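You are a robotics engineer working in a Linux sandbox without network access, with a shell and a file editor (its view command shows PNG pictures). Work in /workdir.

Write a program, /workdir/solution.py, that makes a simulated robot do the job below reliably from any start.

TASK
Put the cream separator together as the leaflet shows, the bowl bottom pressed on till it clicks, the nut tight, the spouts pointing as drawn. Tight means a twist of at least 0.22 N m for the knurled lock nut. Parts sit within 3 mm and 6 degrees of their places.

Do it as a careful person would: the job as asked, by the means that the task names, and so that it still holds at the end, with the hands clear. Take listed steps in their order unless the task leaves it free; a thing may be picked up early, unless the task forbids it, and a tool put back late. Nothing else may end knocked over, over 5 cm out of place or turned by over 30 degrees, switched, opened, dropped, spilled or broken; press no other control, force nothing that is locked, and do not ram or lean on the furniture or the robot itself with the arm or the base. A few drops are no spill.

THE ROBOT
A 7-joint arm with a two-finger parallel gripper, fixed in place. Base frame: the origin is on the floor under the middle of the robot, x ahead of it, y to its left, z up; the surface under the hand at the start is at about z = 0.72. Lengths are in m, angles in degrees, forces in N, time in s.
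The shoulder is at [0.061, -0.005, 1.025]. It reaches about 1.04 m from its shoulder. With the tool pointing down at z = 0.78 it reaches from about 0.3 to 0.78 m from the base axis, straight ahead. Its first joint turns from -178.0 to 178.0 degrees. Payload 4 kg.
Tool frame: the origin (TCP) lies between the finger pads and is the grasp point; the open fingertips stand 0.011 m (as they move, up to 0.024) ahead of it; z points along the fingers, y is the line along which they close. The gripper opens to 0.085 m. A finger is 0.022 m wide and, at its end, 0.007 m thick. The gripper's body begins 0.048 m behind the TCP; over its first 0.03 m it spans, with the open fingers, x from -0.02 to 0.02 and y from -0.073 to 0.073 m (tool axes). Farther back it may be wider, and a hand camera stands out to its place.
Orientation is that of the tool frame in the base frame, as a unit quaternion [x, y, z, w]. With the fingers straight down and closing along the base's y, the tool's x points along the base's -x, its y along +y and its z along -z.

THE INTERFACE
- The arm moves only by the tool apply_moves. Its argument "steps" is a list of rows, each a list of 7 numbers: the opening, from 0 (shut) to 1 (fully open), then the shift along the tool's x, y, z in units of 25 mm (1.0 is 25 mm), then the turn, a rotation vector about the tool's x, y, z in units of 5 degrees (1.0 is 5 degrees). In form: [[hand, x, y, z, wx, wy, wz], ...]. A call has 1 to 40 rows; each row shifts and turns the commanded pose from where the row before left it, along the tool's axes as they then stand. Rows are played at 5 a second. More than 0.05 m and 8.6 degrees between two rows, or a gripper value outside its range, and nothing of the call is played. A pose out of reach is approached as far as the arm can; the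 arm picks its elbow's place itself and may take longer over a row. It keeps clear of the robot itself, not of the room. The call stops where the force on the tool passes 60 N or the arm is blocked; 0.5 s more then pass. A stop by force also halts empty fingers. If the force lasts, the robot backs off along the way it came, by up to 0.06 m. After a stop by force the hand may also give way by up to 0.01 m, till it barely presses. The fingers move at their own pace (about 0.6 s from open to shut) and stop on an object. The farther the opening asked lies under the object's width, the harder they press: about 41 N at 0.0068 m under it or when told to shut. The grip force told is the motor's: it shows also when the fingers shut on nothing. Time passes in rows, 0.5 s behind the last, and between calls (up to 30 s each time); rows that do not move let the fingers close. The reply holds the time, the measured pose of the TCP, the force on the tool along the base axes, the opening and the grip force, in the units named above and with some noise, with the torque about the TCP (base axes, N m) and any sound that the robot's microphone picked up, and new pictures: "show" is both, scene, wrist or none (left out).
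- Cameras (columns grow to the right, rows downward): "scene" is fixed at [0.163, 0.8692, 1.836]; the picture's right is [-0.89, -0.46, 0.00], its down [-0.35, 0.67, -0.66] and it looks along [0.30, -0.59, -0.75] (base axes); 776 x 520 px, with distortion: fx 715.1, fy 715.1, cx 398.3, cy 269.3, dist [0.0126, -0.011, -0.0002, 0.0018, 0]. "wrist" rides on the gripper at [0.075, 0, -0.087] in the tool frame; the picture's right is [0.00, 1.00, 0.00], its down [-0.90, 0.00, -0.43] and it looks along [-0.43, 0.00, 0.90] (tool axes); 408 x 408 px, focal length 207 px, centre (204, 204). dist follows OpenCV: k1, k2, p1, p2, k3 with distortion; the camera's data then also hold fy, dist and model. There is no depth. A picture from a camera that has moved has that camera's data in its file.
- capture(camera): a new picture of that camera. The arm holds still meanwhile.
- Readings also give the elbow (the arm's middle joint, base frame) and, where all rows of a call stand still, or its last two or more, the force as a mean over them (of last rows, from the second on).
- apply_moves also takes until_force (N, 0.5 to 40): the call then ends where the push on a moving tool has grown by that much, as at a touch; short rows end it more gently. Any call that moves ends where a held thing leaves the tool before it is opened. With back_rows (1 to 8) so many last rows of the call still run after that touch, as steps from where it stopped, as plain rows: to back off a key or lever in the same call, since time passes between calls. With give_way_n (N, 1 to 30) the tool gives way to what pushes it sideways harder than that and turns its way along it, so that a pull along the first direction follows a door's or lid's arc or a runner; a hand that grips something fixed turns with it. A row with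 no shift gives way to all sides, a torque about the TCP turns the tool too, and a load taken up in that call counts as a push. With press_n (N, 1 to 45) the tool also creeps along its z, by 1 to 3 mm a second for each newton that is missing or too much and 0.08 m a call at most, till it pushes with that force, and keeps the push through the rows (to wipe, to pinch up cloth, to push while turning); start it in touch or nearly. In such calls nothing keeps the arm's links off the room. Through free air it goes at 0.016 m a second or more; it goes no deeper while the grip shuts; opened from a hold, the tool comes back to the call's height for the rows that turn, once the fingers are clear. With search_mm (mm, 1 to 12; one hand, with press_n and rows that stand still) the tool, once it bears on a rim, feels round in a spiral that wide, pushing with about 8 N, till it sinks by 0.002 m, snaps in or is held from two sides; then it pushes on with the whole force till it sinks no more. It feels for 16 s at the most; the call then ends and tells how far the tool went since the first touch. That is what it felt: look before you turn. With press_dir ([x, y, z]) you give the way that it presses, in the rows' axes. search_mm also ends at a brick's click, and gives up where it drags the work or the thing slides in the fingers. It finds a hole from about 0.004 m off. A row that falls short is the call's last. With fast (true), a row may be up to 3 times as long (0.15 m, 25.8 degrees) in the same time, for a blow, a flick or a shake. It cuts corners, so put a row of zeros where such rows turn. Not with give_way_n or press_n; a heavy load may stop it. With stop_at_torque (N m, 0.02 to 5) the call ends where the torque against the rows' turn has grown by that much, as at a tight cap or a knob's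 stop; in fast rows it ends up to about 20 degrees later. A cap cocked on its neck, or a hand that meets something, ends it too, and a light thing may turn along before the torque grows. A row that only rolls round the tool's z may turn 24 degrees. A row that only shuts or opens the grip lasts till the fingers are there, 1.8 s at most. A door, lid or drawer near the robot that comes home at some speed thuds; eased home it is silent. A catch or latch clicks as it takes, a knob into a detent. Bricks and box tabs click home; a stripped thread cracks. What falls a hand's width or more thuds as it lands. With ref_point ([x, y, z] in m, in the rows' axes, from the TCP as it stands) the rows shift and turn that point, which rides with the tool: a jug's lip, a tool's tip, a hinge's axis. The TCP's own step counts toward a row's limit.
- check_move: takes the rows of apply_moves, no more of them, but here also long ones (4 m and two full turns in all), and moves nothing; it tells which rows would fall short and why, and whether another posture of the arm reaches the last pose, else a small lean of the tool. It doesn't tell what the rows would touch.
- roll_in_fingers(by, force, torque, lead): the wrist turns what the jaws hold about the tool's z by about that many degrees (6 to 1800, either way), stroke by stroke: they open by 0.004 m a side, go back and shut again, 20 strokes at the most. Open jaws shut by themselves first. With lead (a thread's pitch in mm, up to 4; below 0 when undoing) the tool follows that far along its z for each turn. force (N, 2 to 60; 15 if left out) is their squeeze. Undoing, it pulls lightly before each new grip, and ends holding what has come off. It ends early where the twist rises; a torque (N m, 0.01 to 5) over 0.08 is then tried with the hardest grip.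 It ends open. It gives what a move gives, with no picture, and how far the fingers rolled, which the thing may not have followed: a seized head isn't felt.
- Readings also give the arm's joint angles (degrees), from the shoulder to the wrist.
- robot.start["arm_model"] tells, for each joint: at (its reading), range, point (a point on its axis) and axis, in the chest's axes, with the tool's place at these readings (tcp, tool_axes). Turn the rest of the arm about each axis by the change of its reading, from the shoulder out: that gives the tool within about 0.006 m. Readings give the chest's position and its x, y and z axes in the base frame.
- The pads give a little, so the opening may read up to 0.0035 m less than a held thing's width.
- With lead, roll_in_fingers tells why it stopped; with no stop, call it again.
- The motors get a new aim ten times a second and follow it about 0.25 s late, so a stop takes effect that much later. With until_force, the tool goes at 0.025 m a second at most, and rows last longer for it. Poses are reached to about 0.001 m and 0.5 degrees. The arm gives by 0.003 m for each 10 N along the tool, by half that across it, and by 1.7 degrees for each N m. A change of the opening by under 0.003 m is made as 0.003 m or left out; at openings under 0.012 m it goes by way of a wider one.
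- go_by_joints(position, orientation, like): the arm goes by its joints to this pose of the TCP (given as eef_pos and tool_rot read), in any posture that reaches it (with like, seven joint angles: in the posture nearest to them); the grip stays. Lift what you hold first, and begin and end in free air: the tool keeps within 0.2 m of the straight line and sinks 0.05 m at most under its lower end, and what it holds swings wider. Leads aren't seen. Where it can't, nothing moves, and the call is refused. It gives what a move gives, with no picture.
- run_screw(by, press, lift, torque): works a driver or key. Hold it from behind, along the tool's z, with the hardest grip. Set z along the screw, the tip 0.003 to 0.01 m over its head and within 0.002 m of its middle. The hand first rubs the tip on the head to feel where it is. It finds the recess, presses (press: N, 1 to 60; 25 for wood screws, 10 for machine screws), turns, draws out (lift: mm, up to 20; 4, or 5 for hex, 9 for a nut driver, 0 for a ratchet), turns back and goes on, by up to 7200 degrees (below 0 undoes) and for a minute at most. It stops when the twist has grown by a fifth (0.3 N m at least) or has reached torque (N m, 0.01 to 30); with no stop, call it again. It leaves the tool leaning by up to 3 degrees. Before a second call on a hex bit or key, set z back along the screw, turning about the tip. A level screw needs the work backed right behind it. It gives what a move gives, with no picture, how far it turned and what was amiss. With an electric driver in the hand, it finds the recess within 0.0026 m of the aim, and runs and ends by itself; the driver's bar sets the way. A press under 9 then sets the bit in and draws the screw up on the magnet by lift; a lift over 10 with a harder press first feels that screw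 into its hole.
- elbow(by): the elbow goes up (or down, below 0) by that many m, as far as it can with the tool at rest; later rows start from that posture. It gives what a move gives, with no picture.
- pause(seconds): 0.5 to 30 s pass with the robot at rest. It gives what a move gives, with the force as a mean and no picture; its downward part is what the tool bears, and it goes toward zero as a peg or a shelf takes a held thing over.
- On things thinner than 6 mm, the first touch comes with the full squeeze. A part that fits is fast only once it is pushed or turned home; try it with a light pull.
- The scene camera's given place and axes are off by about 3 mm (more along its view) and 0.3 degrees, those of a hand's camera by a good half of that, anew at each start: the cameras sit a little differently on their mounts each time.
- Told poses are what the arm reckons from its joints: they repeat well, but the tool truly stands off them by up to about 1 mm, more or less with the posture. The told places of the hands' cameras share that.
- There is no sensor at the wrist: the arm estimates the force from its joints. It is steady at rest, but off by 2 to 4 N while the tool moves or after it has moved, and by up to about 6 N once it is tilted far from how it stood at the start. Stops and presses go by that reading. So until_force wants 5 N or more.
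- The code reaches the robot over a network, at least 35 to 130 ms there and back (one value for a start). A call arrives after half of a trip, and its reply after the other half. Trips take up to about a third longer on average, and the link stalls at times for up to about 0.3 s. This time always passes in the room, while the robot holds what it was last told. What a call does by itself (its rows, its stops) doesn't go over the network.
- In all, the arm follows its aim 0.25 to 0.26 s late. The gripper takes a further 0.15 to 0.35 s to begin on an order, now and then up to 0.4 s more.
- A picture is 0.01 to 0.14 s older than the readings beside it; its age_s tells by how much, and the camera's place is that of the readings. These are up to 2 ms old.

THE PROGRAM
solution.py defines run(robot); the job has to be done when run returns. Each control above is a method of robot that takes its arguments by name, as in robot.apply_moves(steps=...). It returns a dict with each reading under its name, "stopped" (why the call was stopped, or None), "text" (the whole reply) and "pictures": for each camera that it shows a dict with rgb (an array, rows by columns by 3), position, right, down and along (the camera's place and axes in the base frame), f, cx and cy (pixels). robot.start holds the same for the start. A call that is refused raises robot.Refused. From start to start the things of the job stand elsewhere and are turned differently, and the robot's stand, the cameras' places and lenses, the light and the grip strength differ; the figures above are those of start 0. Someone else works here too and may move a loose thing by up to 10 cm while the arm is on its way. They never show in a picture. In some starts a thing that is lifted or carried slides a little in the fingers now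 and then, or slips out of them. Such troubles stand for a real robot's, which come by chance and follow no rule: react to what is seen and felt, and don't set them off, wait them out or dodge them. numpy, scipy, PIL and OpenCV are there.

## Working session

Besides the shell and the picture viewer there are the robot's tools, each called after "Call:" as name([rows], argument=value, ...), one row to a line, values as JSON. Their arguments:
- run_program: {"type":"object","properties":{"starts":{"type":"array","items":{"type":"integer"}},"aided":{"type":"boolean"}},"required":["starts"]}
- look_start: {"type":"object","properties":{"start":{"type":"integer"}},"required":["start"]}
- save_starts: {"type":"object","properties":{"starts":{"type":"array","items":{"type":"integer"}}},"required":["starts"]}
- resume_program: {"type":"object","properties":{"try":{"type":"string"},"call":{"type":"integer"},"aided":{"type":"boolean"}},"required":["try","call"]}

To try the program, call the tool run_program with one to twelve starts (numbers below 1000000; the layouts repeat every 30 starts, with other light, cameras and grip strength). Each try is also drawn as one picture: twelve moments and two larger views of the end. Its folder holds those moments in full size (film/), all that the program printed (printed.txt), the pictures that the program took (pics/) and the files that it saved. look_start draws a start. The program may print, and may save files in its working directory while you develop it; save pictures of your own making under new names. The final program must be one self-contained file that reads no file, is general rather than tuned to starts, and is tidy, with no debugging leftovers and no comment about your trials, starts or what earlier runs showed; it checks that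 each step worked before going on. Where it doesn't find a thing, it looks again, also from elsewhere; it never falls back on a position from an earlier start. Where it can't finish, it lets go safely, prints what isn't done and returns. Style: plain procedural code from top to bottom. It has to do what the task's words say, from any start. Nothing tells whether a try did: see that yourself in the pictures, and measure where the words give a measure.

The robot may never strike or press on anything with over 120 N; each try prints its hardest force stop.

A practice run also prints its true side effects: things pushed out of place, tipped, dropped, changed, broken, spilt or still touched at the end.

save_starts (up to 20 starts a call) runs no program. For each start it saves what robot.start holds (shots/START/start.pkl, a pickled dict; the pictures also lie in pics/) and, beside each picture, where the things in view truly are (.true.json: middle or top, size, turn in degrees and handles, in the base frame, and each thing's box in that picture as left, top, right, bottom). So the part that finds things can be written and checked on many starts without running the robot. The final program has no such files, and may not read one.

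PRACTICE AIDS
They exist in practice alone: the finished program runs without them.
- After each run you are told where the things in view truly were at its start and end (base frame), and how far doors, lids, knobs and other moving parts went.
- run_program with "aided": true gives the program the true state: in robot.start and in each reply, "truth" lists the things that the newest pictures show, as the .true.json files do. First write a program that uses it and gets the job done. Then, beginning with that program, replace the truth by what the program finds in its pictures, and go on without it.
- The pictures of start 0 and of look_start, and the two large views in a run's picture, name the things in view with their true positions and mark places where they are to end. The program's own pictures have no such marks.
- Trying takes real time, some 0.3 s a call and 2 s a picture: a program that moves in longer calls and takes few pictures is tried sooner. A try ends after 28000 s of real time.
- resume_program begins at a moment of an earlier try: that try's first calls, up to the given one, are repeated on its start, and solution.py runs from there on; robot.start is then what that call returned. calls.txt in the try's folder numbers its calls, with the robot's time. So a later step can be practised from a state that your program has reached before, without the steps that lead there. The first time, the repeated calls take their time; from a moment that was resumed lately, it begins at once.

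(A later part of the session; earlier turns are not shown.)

View /workdir/dev/m1.png

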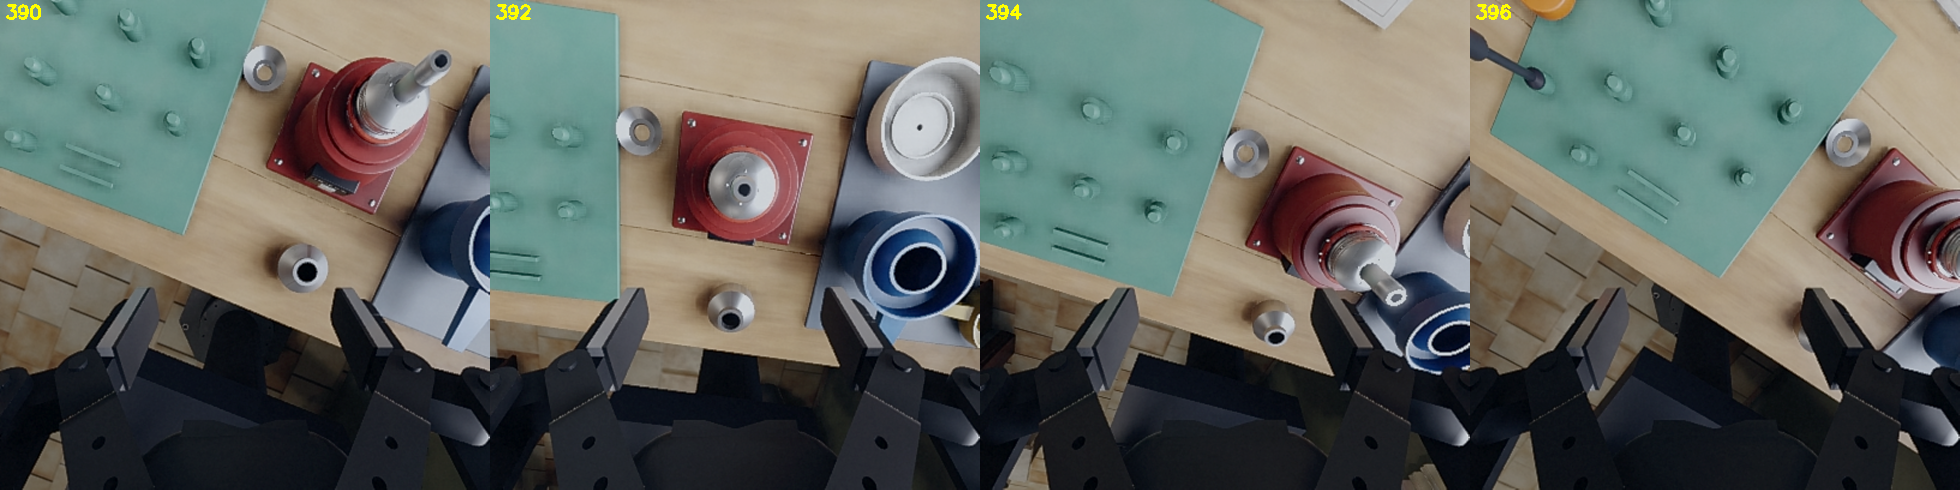

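```bash
cd /workdir/dev; ls; wc -l src/*.py; cat build.sh; cat src/a_head.py
```

```text
_res.py
a.txt
b.txt
bias.py
build.sh
bundle.py
cands.pkl
dr.py
drop.py
e1.py
e2.py
e3.py
e4.py
e5.py
ed.py
ex1.py
ex2.py
ex3.py
ex4.py
f15.sh
found.pkl
geo.py
gm.py
hook.py
hough.py
kin.py
leaf.py
lg.py
m1.png
m2.png
m3.png
mont.py
off.py
offs.py
p1.py
prof.py
pv.py
r.sh
rd.py
res.py
sh.py
slips.py
sm.py
src
src_v1
src_v2
src_v3
src_v4
t1.py
t10.py
t11.py
t12.py
t13.py
t14.py
t15.py
t16.py
t17.py
t18.py
t19.py
t2.py
t20.py
t21.py
t22.py
t23.py
t24.py
t25.py
t26.py
t27.py
t28.py
t29.py
t3.py
t30.py
t31.py
t32.py
t33.py
t34.py
t35.py
t36.py
t37.py
t38.py
t39.py
t4.py
t40.py
t5.py
t6.py
t7.py
t8.py
t9.py
tr.py
ts.py
vis.py
x1.py
x2.py
x3.py
xlib.py
yaw.py
   28 src/a_head.py
  147 src/b_shapes.py
   93 src/c_geom.py
  217 src/d_vision.py
  222 src/e_find.py
  248 src/f_arm.py
  171 src/g_plan.py
  233 src/h_look.py
  335 src/i_steps.py
 1694 total
#!/bin/sh
# build.sh [extra files]: concatenates the sources (and development hooks) into solution.py
cd /workdir/dev
python3 - "$@" <<'P'
import glob,sys
t='\n\n\n'.join(open(f).read().strip('\n') for f in sorted(glob.glob('src/*.py')))+'\n'
for f in sys.argv[1:]: t+=open(f).read()
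open('/workdir/solution.py','w').write(t);compile(t,'s','exec')
P
"""Assembles the cream separator as its leaflet shows.

Every part is described by its turned profile. The parts are found by fitting
their edges to pictures, taken in the order of the leaflet, measured in the
hand, set down by feel, and checked in their seats before the next one follows.
"""
import cv2
import numpy as np
from scipy.ndimage import maximum_filter
from scipy.optimize import linear_sum_assignment
from scipy.spatial.transform import Rotation

MM = 0.001
UP = np.array([0.0, 0.0, 1.0])
DOWN = np.diag([1.0, -1.0, -1.0, 1.0])          # turns an upright frame into a tool that points down
TABLE = 0.72                                    # height of the table
TRAY = 0.007                                    # thickness of the mats
WALL, CURTAINS = 0.6, 0.48                      # how far the wall and its curtains are to the right of the base
WINDOW = (-0.35, 0.27)                          # the stretch between the curtains, towards the base's front
SHOULDER = np.array([0.061, -0.005, 1.025])
WRIST = 0.31                                    # from the TCP back to the wrist
SPAN = 0.085                                    # the gripper's full opening
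CELL = 0.003                                    # mesh of the grid on which parts are searched for
FAINT = 0.01                                    # slope of brightness at which an edge begins to count
SEEN, CERTAIN = 0.35, 0.47                      # share of its edges that shows a part where expected, or anywhere

STATE = {}
```

```bash
cd /workdir/dev; cat src/i_steps.py
```

```text
def gripping():
    """Whether something keeps the jaws from shutting as far as they are told to."""
    return STATE["reading"]["width"] > STATE["opening"] * SPAN + 0.0013


def open_for(grip):
    set_opening((grip["width"] + grip["play"]) * MM)


def let_go():
    """Opens the hand; a part that is no longer in it is taken to lie on the table below."""
    frame = tool() @ STATE["grip"]
    STATE["held"]["frame"] = frame if gripping() else at_height(frame, TABLE)
    open_for(STATE["jaws"])
    STATE["held"] = None


def hand_for(frame):
    return frame @ inverse(STATE["grip"])


def grasp(thing):
    """Looks closely at the part and grips it; tells what went wrong, or None."""
    name, views = thing["name"], []
    for extra, shift, tilt in ((0.06, 2.5, 5), (0, 1, 3)):
        grip, hold = plan_grip(thing, STATE["survey"] + views)
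        if grip is None:
            return "there is no way to grip it"
        open_for(grip)
        target = thing["frame"] @ hold
        way = approach(thing["frame"], target)
        sunk = extent(name, thing["frame"])[1] - apply(target, fingertips(grip))[:, 2].min()
        near = (max(sunk, 0) + 0.012) / way[2]
        above = in_reach(shifted(target, way * (near + extra)))
        close_by = views and above is not None and np.allclose(tool()[:3, :3], above[:3, :3], atol=0.4)
        trouble = move(above) if close_by and apart(tool(), above) < 0.05 else travel(above)
        if trouble:
            thing["tried"].append(target)
            return trouble
        views.append(look())
        if not refit_lying(thing, views[-1:], shift, tilt) or not refit_lying(thing, views, 1, 2):
            return "it is not where it was"
    target = thing["frame"] @ hold
    thing["tried"].append(target)
    above = shifted(target, way * (near - 0.007))
    move(above)
    if move(target, 0.005, until_force=7) and (tool() - target)[:3, 3] @ way > 0.0035:
        move(above)
        return "the fingers met something"
    set_opening((grip["width"] - SQUEEZE) * MM)
    if not gripping():
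        open_for(grip)
        move(above)
        return "the fingers missed it"
    STATE.update(held=thing, jaws=grip, grip=inverse(tool()) @ thing["frame"])
    return None


def lift(thing):
    """Lifts the gripped part clear and measures it in the hand; tells what went wrong, or None."""
    way = thing["frame"][:3, 2] if lean(thing["frame"]) < 25 else UP
    if move(shifted(tool(), way * 0.03), 0.008, until_force=20):
        let_go()
        return "it did not come along"
    return back_off() or (None if gripping() and refit_held(look()) else "it is not in the hand")


def set_down(thing):
    """Lets go of the held part on a free stretch of the table; tells what is to be done about it."""
    plan = plan_setting_down(thing, STATE["jaws"], inverse(STATE["grip"]))
    trouble = travel(shifted(hand_for(plan[1]), UP * 0.06)) if plan else "there is no place to set it down"
    if trouble:
        return trouble
    move(hand_for(plan[1]), 0.005, until_force=7)
    let_go()
    return "it was set down to be taken anew"


def empty_hand():
    """Sets down what the hand holds, right where it is if there is no better place."""
    if STATE["held"] and gripping():
        set_down(STATE["held"])
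    if STATE["held"] and gripping():
        move(at_height(tool(), TABLE), 0.005, until_force=7)
    if STATE["held"]:
        let_go()
    back_off()


def make_room(thing):
    """Sets aside the wide part that stands nearest to this one, if that hems it in."""
    place = pose(middle(thing["name"], thing["frame"]))
    gaps = [(apart(other["frame"], place) - PARTS[other["name"]]["radius"], other) for other in STATE["things"]
            if other is not thing and not other["done"] and other["frame"] is not None
            and PARTS[other["name"]]["radius"] > 0.05]
    other = min([(0.08, None), *gaps], key=lambda gap: gap[0])[1]
    if other:
        grasp(other) or lift(other)
        empty_hand()


def carry_over_seat(thing):
    """Brings the held part beside its seat and measures both; tells what went wrong, or None."""
    name = thing["name"]
    for found_anew in (False, True):
        plan = plan_seating(thing, STATE["jaws"], inverse(STATE["grip"]))
        if plan is None:
            return set_down(thing)
        seat = plan[1]
        STATE["turn"] = pose(axes=rot_z(heading(seat) - heading(seat_of(thing))))
        aside = (seat - hand_for(seat) @ STATE["eye"])[:3, 3] * [1, 1, 0]
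        hover = shifted(at_height(seat, tower_top() + 0.035), aside / np.linalg.norm(aside) * max(PARTS[name]["radius"], 0.025))
        trouble = travel(in_reach(hand_for(hover)))
        if trouble:
            return trouble
        view = look()
        if not gripping() or not refit_held(view):
            return "it is not in the hand"
        if refit_support(thing_named(SEATS[name]["on"]), view) or found_anew:
            return None
        if not find_tower():
            return "the separator was not found"


def lower(thing):
    """Lowers the held part into its seat by feel; tells what went wrong, or None."""
    name = thing["name"]
    seat = seat_of(thing) @ STATE["turn"]
    mouth = TABLE + SEATS[name]["mouth"] * MM
    trouble = move(hand_for(at_height(seat, tower_top() + 0.016)))
    if trouble or not gripping() or not refit_held(look()):
        return trouble or "it is not in the hand"
    tips = apply(inverse(STATE["grip"]), fingertips(STATE["jaws"]))[:, 2].min()
    lowest = seat[2, 3] + SEATS[name].get("floor", -100) * MM - tips
    end = max(lowest, seat[2, 3] - 0.006)
    stages = [(height, 0.005) for height in (tower_top() + 0.008, mouth + 0.003) if height > end] + [(end, 0.002)]
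    STATE["sounds"] = ""
    touched = any(move(hand_for(at_height(seat, height)), pace, until_force=7) for height, pace in stages)
    for _ in range(2):
        if not gripping():
            return "it is not in the hand"
        if (tool() @ STATE["grip"])[2, 3] < max(lowest, seat[2, 3]) + 0.003:
            return None if touched or name != "bowl bottom" else "there is nothing under it"
        feel("apply_moves", steps=still(10), press_n=10, search_mm=3, press_dir=list(tool()[:3, :3].T @ -UP))
        move(at_height(STATE["aim"], hand_for(at_height(seat, end))[2, 3]), 0.002, until_force=7)
    return "it did not go into its seat"


def press_home(bowl):
    """Presses the held bowl bottom on till it clicks; tells what went wrong, or None."""
    for deeper in (0, 0, 0.003):
        feel("apply_moves", steps=still(12), press_n=45, press_dir=list(tool()[:3, :3].T @ -UP))
        if deeper:
            rise(-deeper, 0.001)
        if "snap" in STATE["sounds"] or "click" in STATE["sounds"]:
            bowl["fast"] = True
            return None
    return "it did not click"


def put(thing):
    """Takes the part unless it is held, seats it and lets go of it; tells what went wrong, or None."""
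    trouble = None if STATE["held"] else grasp(thing) or lift(thing)
    trouble = trouble or carry_over_seat(thing) or lower(thing)
    trouble = trouble or (press_home(thing) if thing["name"] == "bowl bottom" else None)
    if not trouble:
        let_go()
    return trouble


def check(thing, seat):
    """Takes the hand away and looks, from all sides if in doubt, whether the part sits in this seat."""
    top = max(tower_top(), seat[2, 3] + PARTS[thing["name"]]["height"])
    rise(0.03, 0.01)
    rise(max(top + 0.04 - tool()[2, 3], 0.005))
    seated = sits_at(thing, seat, [look()]) or sits_at(thing, seat, look_around(seat[:3, 3], top + 0.04))
    return None if seated else "it does not sit right"


def centre(ring):
    """Pinches the seated ring flush with the rim of the bowl bottom, both ways; tells what went wrong, or None."""
    seat, width = seat_of(ring), 2 * PARTS["bowl bottom"]["radius"] + 0.5 * MM
    place = seat[:3, 3] + UP * (fingertip(width) - 0.5 * MM)
    back_off()
    set_opening(width + 0.015)
    trouble = travel(hand_over(place + UP * 0.06, 0, -45))
    if trouble:
        return trouble
    move(hand_over(place + UP * 0.012, 0, -45), 0.01, until_force=7)
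    for turn in (-45, 45):
        move(hand_over(place, 0, turn), 0.003, until_force=7)
        set_opening(width)
        set_opening(width + 0.015)
    return check(ring, seat)


def tighten(nut):
    """Screws down the nut that sits on its thread; tells what went wrong, or None."""
    grip, seat = GRIPS[nut["name"]][0], shifted(seat_of(nut), -UP * NUT_TRAVEL * MM)
    place = seat[:3, 3] + UP * (0.0055 + fingertip(grip["width"] * MM))
    open_for(grip)
    trouble = travel(hand_over(place + UP * 0.035))
    if trouble:
        return trouble
    move(hand_over(place), 0.005, until_force=7)
    if nut["fast"]:
        feel("roll_in_fingers", by=-400, force=40, lead=-NUT_PITCH)
    for _ in range(5):
        move(pose(place, rot_z(heading(tool() @ DOWN))) @ DOWN, 0.005)
        stopped = feel("roll_in_fingers", by=900, force=15, torque=NUT_TWIST, lead=NUT_PITCH)["stopped"]
        if stopped and "torque" in stopped:
            nut["fast"] = True
            return check(nut, seat)
    nut.update(frame=turned_over(nut["name"], seat), seated=False, fast=False)
    back_off()
    return grasp(nut) or lift(nut) or "its thread did not take, so it is tried the other way up"


def misturn(thing):
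    """By how many degrees the part is turned out of the direction that is drawn for it."""
    return wrap(heading(thing["frame"]) - heading(seat_of(thing)))


def find_nose(spout):
    """Measures which way the seated spout points, from all sides if in doubt; tells whether its nose was seen."""
    name, frame = spout["name"], spout["frame"]
    over = apply(frame, np.array([0.13 if spout["done"] else 0.06, 0, PARTS[name]["height"] + 0.07]))
    over -= rot_z(bearing(frame))[:, 0] * 0.06
    turned, clear = turned_to_mark(name, frame, look_from(over, 10), cover_for(spout))
    if clear < SEEN or abs(wrap(heading(turned) - heading(frame))) > 4:
        turned, clear = turned_to_mark(name, frame, look_around(over, over[2]), cover_for(spout))
    if clear >= SEEN:
        spout["frame"] = pose(frame[:3, 3], rot_z(heading(turned)))
    return clear >= SEEN


def align(thing):
    """Moves a wide part in its seat till it is on the axis and points as drawn; tells what went wrong, or None."""
    seat, bowl = seat_of(thing), thing_named("bowl bottom")["frame"]
    for slack in np.array([1.7, 2.0, 2.3, 2.6, 3.0]) * MM:
        if "points" in SEATS[thing["name"]] and not find_nose(thing):
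            return "its nose was not seen"
        if abs(misturn(thing)) < 2.5 and min(apart(thing["frame"], seat), apart(thing["frame"], bowl)) < slack:
            return None
        trouble = grasp(thing)
        if trouble:
            return trouble
        for turn in np.linspace(misturn(thing), 0, int(abs(misturn(thing)) / 8) + 2):
            move(hand_for(seat @ pose(UP * MM, rot_z(turn))), 0.003, until_force=10)
        move(hand_for(shifted(seat, -UP * MM)), 0.002, until_force=7)
        let_go()
        trouble = check(thing, seat)
        if trouble:
            return trouble
    return "it does not stay in line"


def one_go(thing):
    """Does all that is still to do for this part; tells what went wrong, or None."""
    name, trouble = thing["name"], None
    if name == "rubber ring":
        near = not STATE["held"] and np.linalg.norm((thing["frame"] - seat_of(thing))[:3, 3]) < 0.009
        return (None if near else put(thing)) or centre(thing)
    if not thing["seated"] and not thing["fast"]:
        trouble = put(thing) or check(thing, seat_of(thing))
    if name == "bowl bottom" and thing["fast"]:
        thing["frame"] = seat_of(thing) if trouble else thing["frame"]
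        return None
    if name == "lock nut":
        return trouble or tighten(thing)
    return trouble or (align(thing) if PARTS[name]["radius"] > 0.05 else None)


def mount(thing):
    """Brings the part to its place, starting over after a mishap; tells why it could not, or None."""
    trouble = "it was not found" if thing["frame"] is None else None
    for _ in range(16):
        held_before = STATE["held"]
        if trouble and not held_before and not thing["fast"] and not find_again(thing):
            return "it was not found"
        trouble = one_go(thing)
        if trouble is None:
            thing["done"] = True
            return None
        print(f"{thing['name']}: {trouble}")
        if STATE["held"] and not gripping():
            let_go()
        back_off()
        if STATE["held"] and held_before:
            set_down(thing)
            back_off()
        if "no way to grip" in trouble:
            make_room(thing)
    return trouble


def take_off(thing):
    """Takes the topmost part off the separator and sets it down; tells what went wrong, or None."""
    thing["done"] = False
    for _ in range(5):
        grasp(thing) or lift(thing)
        empty_hand()
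        if not find_again(thing) or not on_tower(thing):
            return None
    return "it could not be taken off"


def keep_spouts():
    """Takes the separator apart again down to a spout that has been turned; tells what went wrong, or None."""
    for spout in tower()[:-1]:
        if "points" in SEATS.get(spout["name"], {}) and find_nose(spout) and abs(misturn(spout)) > 4.5:
            print(f"{spout['name']}: it has been turned")
            STATE["setbacks"] += 1
            trouble = "the spouts do not stay as drawn" if STATE["setbacks"] > 3 else None
            while not trouble and tower()[-1] is not spout:
                trouble = take_off(tower()[-1])
            spout.update(done=False, seated=True)
            return trouble
    return None


def run(robot):
    prepare_parts()
    things = [dict(name=name, frame=None, seated=False, fast=False, done=name == "base", tried=[])
              for name in ["base"] + ORDER]
    STATE.update(robot=robot, reading=robot.start, things=things, racks=[], mount=np.eye(4), leaflet=None,
                 held=None, opening=1.0, sounds="", setbacks=0)
    STATE["aim"] = tool()
    trouble = survey()
    while not trouble and len(tower()) < len(things):
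        trouble = mount(things[len(tower())]) or keep_spouts()
    empty_hand()
    travel(in_reach(hand_over(tool()[:3, 3] + rot_z(bearing(tool())) @ [-0.15, 0, 0])))
    left = [thing["name"] for thing in things if not thing["done"]]
    print(f"Not done: {', '.join(left)} ({trouble})." if trouble else "The separator is put together.")
```

```bash
cd /workdir/dev; cat src/b_shapes.py; cat src/f_arm.py
```

```text
# The parts, in mm from the middle of their feet. "solid" is the cross-section (radius, height),
# "rims" are circular edges (radius, height), "walls" are cylinders (radius, from, to), "lines"
# are straight edges, "tints" are circles (radius, height) of a known colour, and a "mark" is a
# coloured stretch that tells how a part is turned. Some parts start on a "rack" of that height,
# and all are first looked for where they "rest" between two heights.
PARTS = {
    "base": dict(
        solid=[(0, 0), (56, 0), (51.5, 78), (43.2, 78), (43.2, 86), (4.3, 86), (4.3, 99), (3, 100), (0, 100)],
        rims=[(51.6, 77.8), (43.2, 85.8), (43.3, 78), (3.2, 100), (4.6, 86.2)], walls=[(4.3, 87, 98)],
        lines=[((-66, -74, 7), (66, -74, 7)), ((-66, 74, 7), (66, 74, 7)),
               ((-66, -74, 7), (-66, 74, 7)), ((66, -74, 7), (66, 74, 7))],
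        tints=[(37, 86, "red"), (47, 78, "red")], mark=((61, -22, 47), (61, 22, 47), "black"), rests=(0, 0)),
    "bowl bottom": dict(
        solid=[(0, 0), (28, 0), (31, 9.3), (14.5, 20.4), (7.7, 20.4), (7.7, 71), (6.5, 72), (3.5, 72), (3.5, 40),
               (0, 40)],
        rims=[(31.1, 9.3), (14.6, 20.4), (3.5, 71.8), (6.6, 71.8)], walls=[(7.7, 22, 70)],
        tints=[(22, 16, "steel"), (1.5, 72, "dark")], rests=(0, 7)),
    "rubber ring": dict(
        solid=[(26.3, 1), (28.4, 0), (30.5, 1), (30.5, 3), (28.4, 4), (26.3, 3)],
        rims=[(30.6, 1.8), (26, 2)],
        tints=[(28.4, 3, "rubber"), (20, 3, "green")], rack=15, rests=(15, 15)),
    "cone disc": dict(
        solid=[(8.4, 8.5), (25, 0), (25, 2), (8.4, 10.5)],
        rims=[(25.1, 0.9), (8.4, 10.3)],
        tints=[(17, 6, "steel"), (2, 14, "green")], rack=18, rests=(18, 18)),
    "top disc": dict(
        solid=[(8.2, 8.5), (25, 0), (25, 2), (11.3, 10), (11.3, 21.4), (8.2, 21.4)],
        rims=[(25.1, 1.6), (8, 21.4), (11.4, 21.4)], walls=[(11.3, 12, 20)],
        tints=[(18, 6, "white")], rack=18, rests=(0, 18)),
    "bowl hood": dict(
        solid=[(27, 0), (30, 0), (30, 25.3), (15.6, 40), (15.6, 45.6), (11.3, 45.6), (11.3, 37), (27, 24)],
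        rims=[(30.1, 25.2), (11.2, 45.6), (15.6, 45.4), (30, 0), (27, 0.5)], walls=[(30, 1, 24)],
        tints=[(22, 34, "steel"), (5, 46, "dark")], rests=(0, 7)),
    "lock nut": dict(
        solid=[(8.3, 0), (16, 0), (16, 10), (15.5, 12), (8.2, 12)],
        rims=[(15.5, 11.8), (8, 11.9), (16, 1.1), (8.3, 0.3)], walls=[(16.1, 1, 10)],
        tints=[(11.5, 12, "brass"), (3, 12, "dark")], rests=(0, 7)),
    "skim milk spout": dict(
        solid=[(44, 0), (47.7, 0), (47.7, 54), (55, 54), (55, 77), (51.5, 77), (51.5, 59), (38, 59),
               (27, 73.2), (23.2, 73.2), (35, 56), (44, 56)],
        rims=[(55.2, 76.7), (51.4, 76.4), (23.2, 73), (27.2, 73.2), (47.7, 0), (54.8, 54.5)],
        walls=[(55, 55, 76), (47.7, 1, 52)],
        lines=[((57, -13, 70), (121, -9, 58)), ((57, 13, 70), (121, 9, 58))],
        tints=[(44, 60, "blue"), (32, 67, "blue")], mark=((66, 0, 66), (114, 0, 58), "blue"), rests=(0, 7)),
    "cream spout": dict(
        solid=[(46, 0), (50, 0), (50, 5), (55, 5), (55, 29), (51.5, 29), (51.5, 10), (35.7, 10), (23.2, 23.2),
               (19.2, 23.2), (33, 7), (46, 7)],
        rims=[(55.3, 29), (51.3, 28.6), (19.1, 23), (23.4, 23.2), (35.7, 10), (54.5, 5.6)], walls=[(55.1, 6, 28)],
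        lines=[((57, -10, 22), (121, -6, 10)), ((57, 10, 22), (121, 6, 10))],
        tints=[(29, 17, "yellow")], mark=((66, 0, 19), (114, 0, 10), "yellow"), rests=(0, 7)),
    "float chamber": dict(
        solid=[(2.5, 0), (50, 0), (50, 6), (55, 6), (55, 35), (51.5, 35), (51.5, 10), (33, 10), (33, 15),
               (30, 15), (30, 10), (2.5, 10)],
        rims=[(55.3, 35), (51.3, 34.4), (2.6, 9.9), (33, 15.3), (55, 6.4)], walls=[(55.1, 7, 34)],
        tints=[(15, 10, "steel")], rests=(0, 7)),
    "float": dict(
        solid=[(0, 0), (28, 0), (28, 14), (8, 15), (8, 17), (0, 17)],
        rims=[(27.8, 13.8), (8, 16), (27.6, 1.2)], walls=[(27.9, 2, 13)],
        tints=[(18, 15, "orange"), (4, 17, "orange")], rests=(0, 7)),
    "milk tank": dict(
        solid=[(5.5, 0), (50, 0), (50, 5), (58, 6), (74, 22), (80.5, 82), (76.8, 82), (70, 24), (55, 9), (11, 9),
               (8.5, 20.5), (5.5, 20.5)],
        rims=[(81, 82), (76.4, 82), (5.5, 20.5)],
        tints=[(35, 9, "steel"), (2, 20.5, "dark")], rests=(0, 7)),
    "tap pin": dict(
        solid=[(0, 0), (4, 0), (4, 13), (9.6, 13), (9.6, 16), (4, 21), (4, 79), (9.6, 80), (9.6, 97), (0, 97)],
        rims=[(9.6, 95.5), (9.4, 79.5), (9.8, 15)], walls=[(9.6, 81, 94), (4, 22, 78)],
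        tints=[(5, 97, "black"), (2, 60, "black"), (2, 35, "black")], rack=8, rests=(6, 9)),
    "peg": dict(solid=[(0, 0), (12, 0), (12, 32), (0, 32)], rims=[(12, 32)]),
    "rails": dict(solid=[(0, 0), (38, 0), (38, 15), (0, 15)], rims=[(38, 15)]),
    "finger pads": dict(
        solid=[(0, 0)], rims=[],
        lines=[((x, side * y, z), (u, side * v, w)) for side in (-1, 1) for x, y, z, u, v, w in (
            (-11, 42.8, 5, -11, 42.8, -21), (-10, 41.3, 7, 11, 40.9, 7),
            (11.3, 41, 7, 11.3, 50, 7), (11, 44, 7, 11, 44, -24))]),
}

# The parts in the order of the leaflet.
ORDER = ["bowl bottom", "rubber ring"] + 6 * ["cone disc"] + [
    "top disc", "bowl hood", "lock nut", "skim milk spout", "cream spout", "float chamber", "float",
    "milk tank", "tap pin"]

# The room that a part takes, as upright cylinders (offset along x, radius, from, to), where one is too coarse.
BULK = {
    "base": [(0, 57, 0, 86), (0, 5, 0, 100), (0, 90, 0, 9), (40, 38, 0, 50)],
    "bowl bottom": [(0, 31, 0, 20), (0, 8, 0, 72)],
    "top disc": [(0, 25, 0, 8), (0, 12, 0, 22)],
    "bowl hood": [(0, 30, 0, 30), (0, 18, 0, 46)],
    "skim milk spout": [(0, 56, 0, 77), (66, 14, 54, 72), (88, 14, 52, 68), (110, 14, 48, 64)],
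    "cream spout": [(0, 56, 0, 29), (66, 12, 6, 24), (88, 12, 4, 20), (110, 14, 0, 16)],
}

# How the parts are held, in mm and the best way first: by a stretch of that "width", across the middle or
# on a "wall" of that radius, at the height "waist" and with the fingertips "depth" beyond it. The jaws open
# by "play", and the hand may lean from the part's axis by "slant" degrees.
GRIPS = {
    "bowl bottom": [dict(width=15.4, waist=waist, depth=depth, play=14, slant=slant)
                    for waist, depth, slant in ((34, 12, 30), (41, 10, 120), (45, 5, 120))],
    "rubber ring": [dict(width=6, wall=28.4, waist=2, depth=depth, play=7, slant=30) for depth in (4.5, 3)],
    "cone disc": [dict(width=50, waist=1, depth=depth, play=10, slant=180) for depth in (8, 5, 2.2)],
    "top disc": [dict(width=22, waist=17, depth=5, play=14, slant=30),
                 dict(width=50, waist=1, depth=5, play=10, slant=180)],
    "bowl hood": [dict(width=60, waist=16, depth=depth, play=10, slant=180) for depth in (8, 2)],
    "lock nut": [dict(width=32, waist=6, depth=depth, play=10, slant=180) for depth in (3.5, 0, -2)],
    "skim milk spout": [dict(width=4, wall=53, waist=70, depth=8, play=10, slant=45)],
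    "cream spout": [dict(width=4, wall=53, waist=22, depth=9, play=10, slant=45)],
    "float chamber": [dict(width=4, wall=53, waist=26, depth=11, play=12, slant=45)],
    "float": [dict(width=56, waist=9, depth=depth, play=9, slant=180) for depth in (6, 1.5)],
    "milk tank": [dict(width=5, wall=78, waist=70, depth=12, play=16, slant=45)],
    "tap pin": [dict(width=width, waist=waist, depth=depth, play=play, slant=120)
                for width, waist, depth, play in ((19, 87, 9, 14), (19, 87, 4, 14), (19, 87, 2, 6), (8, 30, 4, 14))],
}
SQUEEZE = 9                                     # the jaws shut by so many mm under the width

# Where the parts go: the part that takes them, the height of their feet over the table in mm when they
# are seated and when they begin to fit closely, how far over the seat the fingertips have to stay
# ("floor"), which way they point from the base's front, and how far the hand may lean, if not 30 degrees.
SEATS = {
    "bowl bottom": dict(on="base", height=87.7, mouth=100),
    "rubber ring": dict(on="bowl bottom", height=96.5, mouth=121, floor=23),
    "cone disc": dict(on="bowl bottom", height=100, mouth=152, floor=2),
    "top disc": dict(on="bowl bottom", height=120.6, mouth=152),
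    "bowl hood": dict(on="bowl bottom", height=100.3, mouth=123),
    "lock nut": dict(on="bowl hood", height=157, mouth=160),
    "skim milk spout": dict(on="bowl hood", height=78, mouth=90, points=-90),
    "cream spout": dict(on="skim milk spout", height=147.7, mouth=155, points=0),
    "float chamber": dict(on="cream spout", height=170, mouth=177),
    "float": dict(on="float chamber", height=179.8, mouth=186, floor=7.2),
    "milk tank": dict(on="float chamber", height=199.5, mouth=205),
    "tap pin": dict(on="milk tank", height=207, mouth=220, slant=75),
}
DISC_STEP = 3.45                                # by so many mm each cone disc sits over the one before
NUT_TRAVEL, NUT_PITCH = 11, 2                   # mm that the nut goes down its thread, in all and with each turn
NUT_TWIST = 0.35                                # N m

# Ranges of log(red / green), log(blue / green) and log(brightness).
TINTS = dict(
    black=((-0.3, -0.2, -9), (0.3, 0.5, -0.7)), dark=((-9, -9, -9), (9, 9, -0.6)),
    blue=((-2, 0.25, -9), (-0.35, 1, 1)), brass=((0.05, -2, -1.4), (0.5, -0.75, 1)),
    green=((-0.7, -0.2, -1.5), (-0.1, 0.05, 1)), orange=((0.18, -1.5, -0.4), (0.7, -0.25, 1)),
    red=((0.3, -0.15, -1.3), (1.4, 0.15, 1)), rubber=((0.22, -0.35, -1), (0.9, 0, 1)),
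    steel=((-0.12, -0.08, -1.2), (0.08, 0.08, 1)), white=((-0.07, -0.07, -0.3), (0.07, 0.07, 1)),
    yellow=((0, -1.6, -9), (0.35, -0.35, 1)))

# The leaflet: its width, and how far back and up its upper edge lies from the lower one.
SHEET = (0.42, 0.177, 0.238)
def arm_at(angles):
    """The tool's pose at these joint angles, and a point on each joint's axis with that axis."""
    model = STATE["robot"].start["arm_model"]
    frame, points, axes = pose(STATE["reading"]["chest position"]), [], []
    for angle, at, point, axis in zip(angles, model["at"], np.array(model["point"]), np.array(model["axis"])):
        points.append(apply(frame, point))
        axes.append(frame[:3, :3] @ axis)
        turn = rot(axis / np.linalg.norm(axis) * np.radians(angle - at))
        frame = frame @ pose(point - turn @ point, turn)
    return frame @ pose(model["tcp"], np.transpose(model["tool_axes"])), np.array(points), np.array(axes)


def joints_for(target):
    """Joint angles that reach this pose with the elbow up, or None."""
    reach = np.linalg.norm(apply(target, -WRIST * UP) - SHOULDER)
    if not 0.27 < reach < 0.722:
        return None
    angles = np.array([bearing(target), 35, 0, 75, 0, 65, wrap(heading(target @ DOWN) - bearing(target))])
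    for _ in range(40):
        frame, points, axes = arm_at(angles)
        error = np.r_[target[:3, 3] - frame[:3, 3], 0.3 * rotvec(target[:3, :3] @ frame[:3, :3].T)]
        if np.linalg.norm(error) < 3e-4:
            angles = wrap(angles)
            low, high = np.transpose(STATE["robot"].start["arm_model"]["range"])
            return angles if (angles > low + 4).all() and (angles < high - 4).all() else None
        slope = np.r_[np.cross(axes, frame[:3, 3] - points).T, 0.3 * axes.T] * [1, 1, 0, 1, 1, 1, 1]
        step = np.degrees(slope.T @ np.linalg.solve(slope @ slope.T + 1e-4 * np.eye(6), error))
        angles = angles + step * min(1, 25 / abs(step).max())
    return None


def bearing(frame):
    """The direction in which the shoulder sees this place."""
    return np.degrees(np.arctan2(frame[1, 3] - SHOULDER[1], frame[0, 3] - SHOULDER[0]))


def hand_over(place, tilt=0, turn=0):
    """The tool at this place with the camera on its outer side, leaning outward and turned by so much."""
    return pose(place, rot_z(bearing(pose(place))) @ rot([0, -np.radians(tilt), 0]) @ rot_z(turn)) @ DOWN


def in_reach(frame):
    """The same pose, drawn in towards the shoulder or pushed out from it as far as the arm needs."""
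    outward = rot_z(bearing(frame))[:, 0]
    for shift in sorted(np.arange(-0.3, 0.15, 0.02), key=abs):
        if joints_for(shifted(frame, outward * shift)) is not None:
            return shifted(frame, outward * shift)
    return None


def hand_balls(width):
    """Balls (x, y, z, radius) in the tool frame that fill the fingers, the gripper, its camera and the wrist."""
    tip, gap = fingertip(width) / MM, width / 2 / MM
    finger = [(x, gap + 3.7, tip - back, 4) for x in (-7.5, 0, 7.5) for back in (3.7, 11, 19)]
    finger += [(x, gap + 8, tip - 30, 8) for x in (-4, 4)]
    finger += [(0, gap + 19, tip - 46, 14), (0, 0.55 * gap + 36, tip - 65, 14), (0, 50, -82, 18)]
    body = [(0, 0, -88, 38), (0, 0, -125, 42), (80, 0, -97, 34), (45, 0, -128, 30)]
    body += [(0, 0, z, 48) for z in (-170, -210, -250, -290)]
    return np.array(finger + [(x, -y, z, r) for x, y, z, r in finger] + body) * MM


def part_balls(name, grip):
    """Small balls in the tool frame around a part that the hand holds."""
    rings = [circle(radius, height, 16) + [x, 0, 0] for x, radius, low, high in PARTS[name]["bulk"]
             for height in (low, (low + high) / 2, high)]
    points = apply(grip, np.vstack([np.zeros(3), *rings]) * MM)
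    return np.c_[points, np.full(len(points), MM)]


def room_around(centres, radii, skip=()):
    """How near each of these sets of balls comes to the table, the leaflet, the wall and the things."""
    gap = np.where(radii > 0.01, centres[..., 2] - TABLE - TRAY, 1.0)
    for thing in STATE["things"] + STATE["racks"]:
        if thing["frame"] is not None and not any(thing is other for other in skip):
            x, y, z = np.moveaxis(apply(inverse(thing["frame"]), centres), 2, 0) / MM
            for offset, radius, low, high in PARTS[thing["name"]]["bulk"]:
                out, over = np.hypot(x - offset, y) - radius, np.maximum(low - z, z - high)
                distance = np.hypot(np.maximum(out, 0), np.maximum(over, 0)) + np.minimum(np.maximum(out, over), 0)
                gap = np.minimum(gap, distance * MM)
    if STATE["leaflet"] is not None:
        width, back, up = SHEET
        x, y, z = np.moveaxis(apply(inverse(STATE["leaflet"]), centres), 2, 0)
        gap = np.minimum(gap, np.max([(z * back - x * up) / np.hypot(back, up), abs(y) - width / 2, z - up], 0) - 0.008)
        front, right, _ = np.moveaxis(apply(inverse(STATE["table"]), centres), 2, 0)
        beside = np.minimum(front - WINDOW[0], WINDOW[1] - front)
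        gap = np.minimum(gap, np.minimum(WALL - right, np.maximum(CURTAINS - right, beside)))
    return (gap - radii).min(1)


def clearance(tools, balls, skip=()):
    """The room around these balls in the tool frame at each of these poses of the tool."""
    tools = np.asarray(tools)
    return room_around(np.einsum("pij,nj->pni", tools[:, :3, :3], balls[:, :3]) + tools[:, None, :3, 3],
                       balls[:, 3], skip)


def hand_clearance(tools, width=None):
    """The room around the hand and what it holds at each of these poses."""
    balls, held = hand_balls(width or STATE["reading"]["width"]), STATE["held"]
    if held:
        balls = np.vstack([balls, part_balls(held["name"], STATE["grip"])])
    return clearance(tools, balls, [held])


def forearm_clearance(postures):
    joints = np.array([arm_at(angles)[1] for angles in postures])
    return room_around(np.linspace(joints[:, 3], joints[:, 5], 7, axis=1), np.full(7, 0.055))


def reachable(targets):
    """Whether the arm reaches all these poses in much the same posture, with its forearm clear."""
    postures = []
    for target in targets:
        postures.append(joints_for(target))
        if postures[-1] is None or forearm_clearance(postures[-1:])[0] < 0.005:
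            return False
    return np.ptp(postures, axis=0).max() < 60


def call(control, **arguments):
    """Uses one of the robot's controls and keeps its reading; a refusal counts as a stop."""
    try:
        STATE["reading"] = getattr(STATE["robot"], control)(**arguments)
    except STATE["robot"].Refused as refusal:
        STATE["reading"] = dict(STATE["reading"], stopped=f"refused: {refusal}", heard=None)
    STATE["sounds"] += STATE["reading"].get("heard") or ""
    return STATE["reading"]


def tool():
    return pose(STATE["reading"]["eef_pos"], Rotation.from_quat(STATE["reading"]["tool_rot"]).as_matrix())


def still(rows):
    return [[STATE["opening"], 0, 0, 0, 0, 0, 0]] * rows


def look():
    reading = call("apply_moves", steps=still(1), show="wrist")
    return make_view(reading["pictures"]["wrist"], tool(), reading["width"])


def set_opening(width):
    opening = float(np.clip(width / SPAN, 0, 1))
    if opening != STATE["opening"]:
        STATE["opening"] = opening
        call("apply_moves", steps=still(2))


def move(target, pace=0.03, **options):
    """Goes straight to this pose in rows of at most this length; tells why it was stopped, or None."""
    for _ in range(2):
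        start = STATE["aim"]
        way, turn = target[:3, 3] - start[:3, 3], rotvec(start[:3, :3].T @ target[:3, :3])
        count = int(min(max(np.linalg.norm(way) / pace, np.degrees(np.linalg.norm(turn)) / 6), 39)) + 1
        rows = [[STATE["opening"], *(way @ start[:3, :3] @ rot(turn * i / count) / count / 0.025),
                 *(np.degrees(turn) / count / 5)] for i in range(count)]
        stopped = call("apply_moves", steps=np.array(rows).tolist(), **options)["stopped"]
        share = np.clip((tool() - start)[:3, 3] @ way / (way @ way + 1e-12), 0, 1) if stopped else 1
        STATE["aim"] = pose(start[:3, 3] + share * way, start[:3, :3] @ rot(share * turn))
        if np.linalg.norm((tool() - STATE["aim"])[:3, 3]) < 0.004:
            break
        STATE["aim"] = tool()
        if stopped:
            break
    return stopped


def rise(by, pace=0.03, **options):
    return move(shifted(STATE["aim"], UP * by), pace, **options)


def step_aside():
    """Goes sideways by the least that leaves the way up free, as from under a spout."""
    column = np.outer(np.arange(0, 0.2, 0.02), UP)
    for far in np.arange(0, 0.15, 0.02):
        ways = circle(far, 0, 12 if far else 1)
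        rooms = [hand_clearance([shifted(tool(), step) for step in [*np.linspace(0, way, 8), *(way + column)]])
                 for way in ways]
        for room, way in sorted(zip(rooms, ways), key=lambda option: -option[0][4:].min()):
            if room.min() > min(room[0], 0.01) - 0.004 and (not far or reachable([shifted(tool(), way)])):
                return move(shifted(tool(), way), 0.008, until_force=7) if far else None
    return None


def back_off():
    """Goes up till the hand, with what it holds or else wide open, is clear of everything."""
    step_aside()
    heights = np.arange(0.04, 0.2, 0.01)
    room = hand_clearance([shifted(tool(), UP * height) for height in heights], None if STATE["held"] else SPAN)
    return rise(heights[np.argmax(room >= min(0.012, room.max()))], 0.02)


def feel(control, **arguments):
    """Uses a control that finds its own way, and goes on from where it ends."""
    reading = call(control, **arguments)
    STATE["aim"] = tool()
    return reading


def swing(target, angles):
    """Goes by the joints to this pose and posture, in stages if the robot refuses the whole way at once."""
    for stages in (1, 8):
        postures = np.linspace(STATE["reading"]["joint angles"], angles, stages + 1)[1:]
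        for stop, posture in zip([arm_at(posture)[0] for posture in postures[:-1]] + [target], postures):
            orientation = Rotation.from_matrix(stop[:3, :3]).as_quat()
            stopped = call("go_by_joints", position=stop[:3, 3].tolist(), orientation=orientation.tolist(),
                           like=posture.tolist())["stopped"]
            STATE["aim"] = tool() if stopped else stop
            if stopped:
                break
        if not stopped or "refused" not in stopped:
            break
    return stopped


def way_to(target, upright):
    """Poses and postures on the lowest clear way to the target, with the hand upright halfway if asked; or None."""
    start, ways = tool(), []
    for height in (0, 0.9, 0.96, 1.02, 1.08, 1.14, 1.2)[upright:]:
        leave, come = ([in_reach(at_height(end, height))] * bool(height > end[2, 3] + 0.01) for end in (start, target))
        halfway = [in_reach(hand_over([*(start + target)[:2, 3] / 2, height]))] if upright else []
        stops = leave + halfway + come + [target]
        angles = [None if stop is None else joints_for(stop) for stop in stops]
        if all(a is not None for a in angles):
            legs = zip([STATE["reading"]["joint angles"]] + angles, angles)
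            postures = np.vstack([np.linspace(a, b, 30) for a, b in legs])
            path = np.array([arm_at(posture)[0] for posture in postures])
            room = np.minimum(hand_clearance(path), forearm_clearance(postures))
            near_ends = [room[i] + 0.1 * np.linalg.norm(path[:, :2, 3] - path[i, :2, 3], axis=1) for i in (0, -1)]
            ways.append(((room - np.minimum(np.min(near_ends, 0), 0.025)).min(), list(zip(stops, angles))))
            if ways[-1][0] > -0.003:
                break
    return max([(-0.015, None), *ways], key=lambda way: way[0])[1]


def travel(target):
    """Goes to a pose in free air; tells why it did not get there, or None."""
    if target is None or hand_clearance([target])[0] < -0.002:
        return "there is no room for the hand"
    for upright in (False, True):
        way = way_to(target, upright)
        trouble = None if way else "refused: there is no clear way"
        for stop, angles in way or []:
            trouble = trouble or swing(stop, angles)
        if trouble is None or "refused" not in trouble:
            break
    return trouble
```

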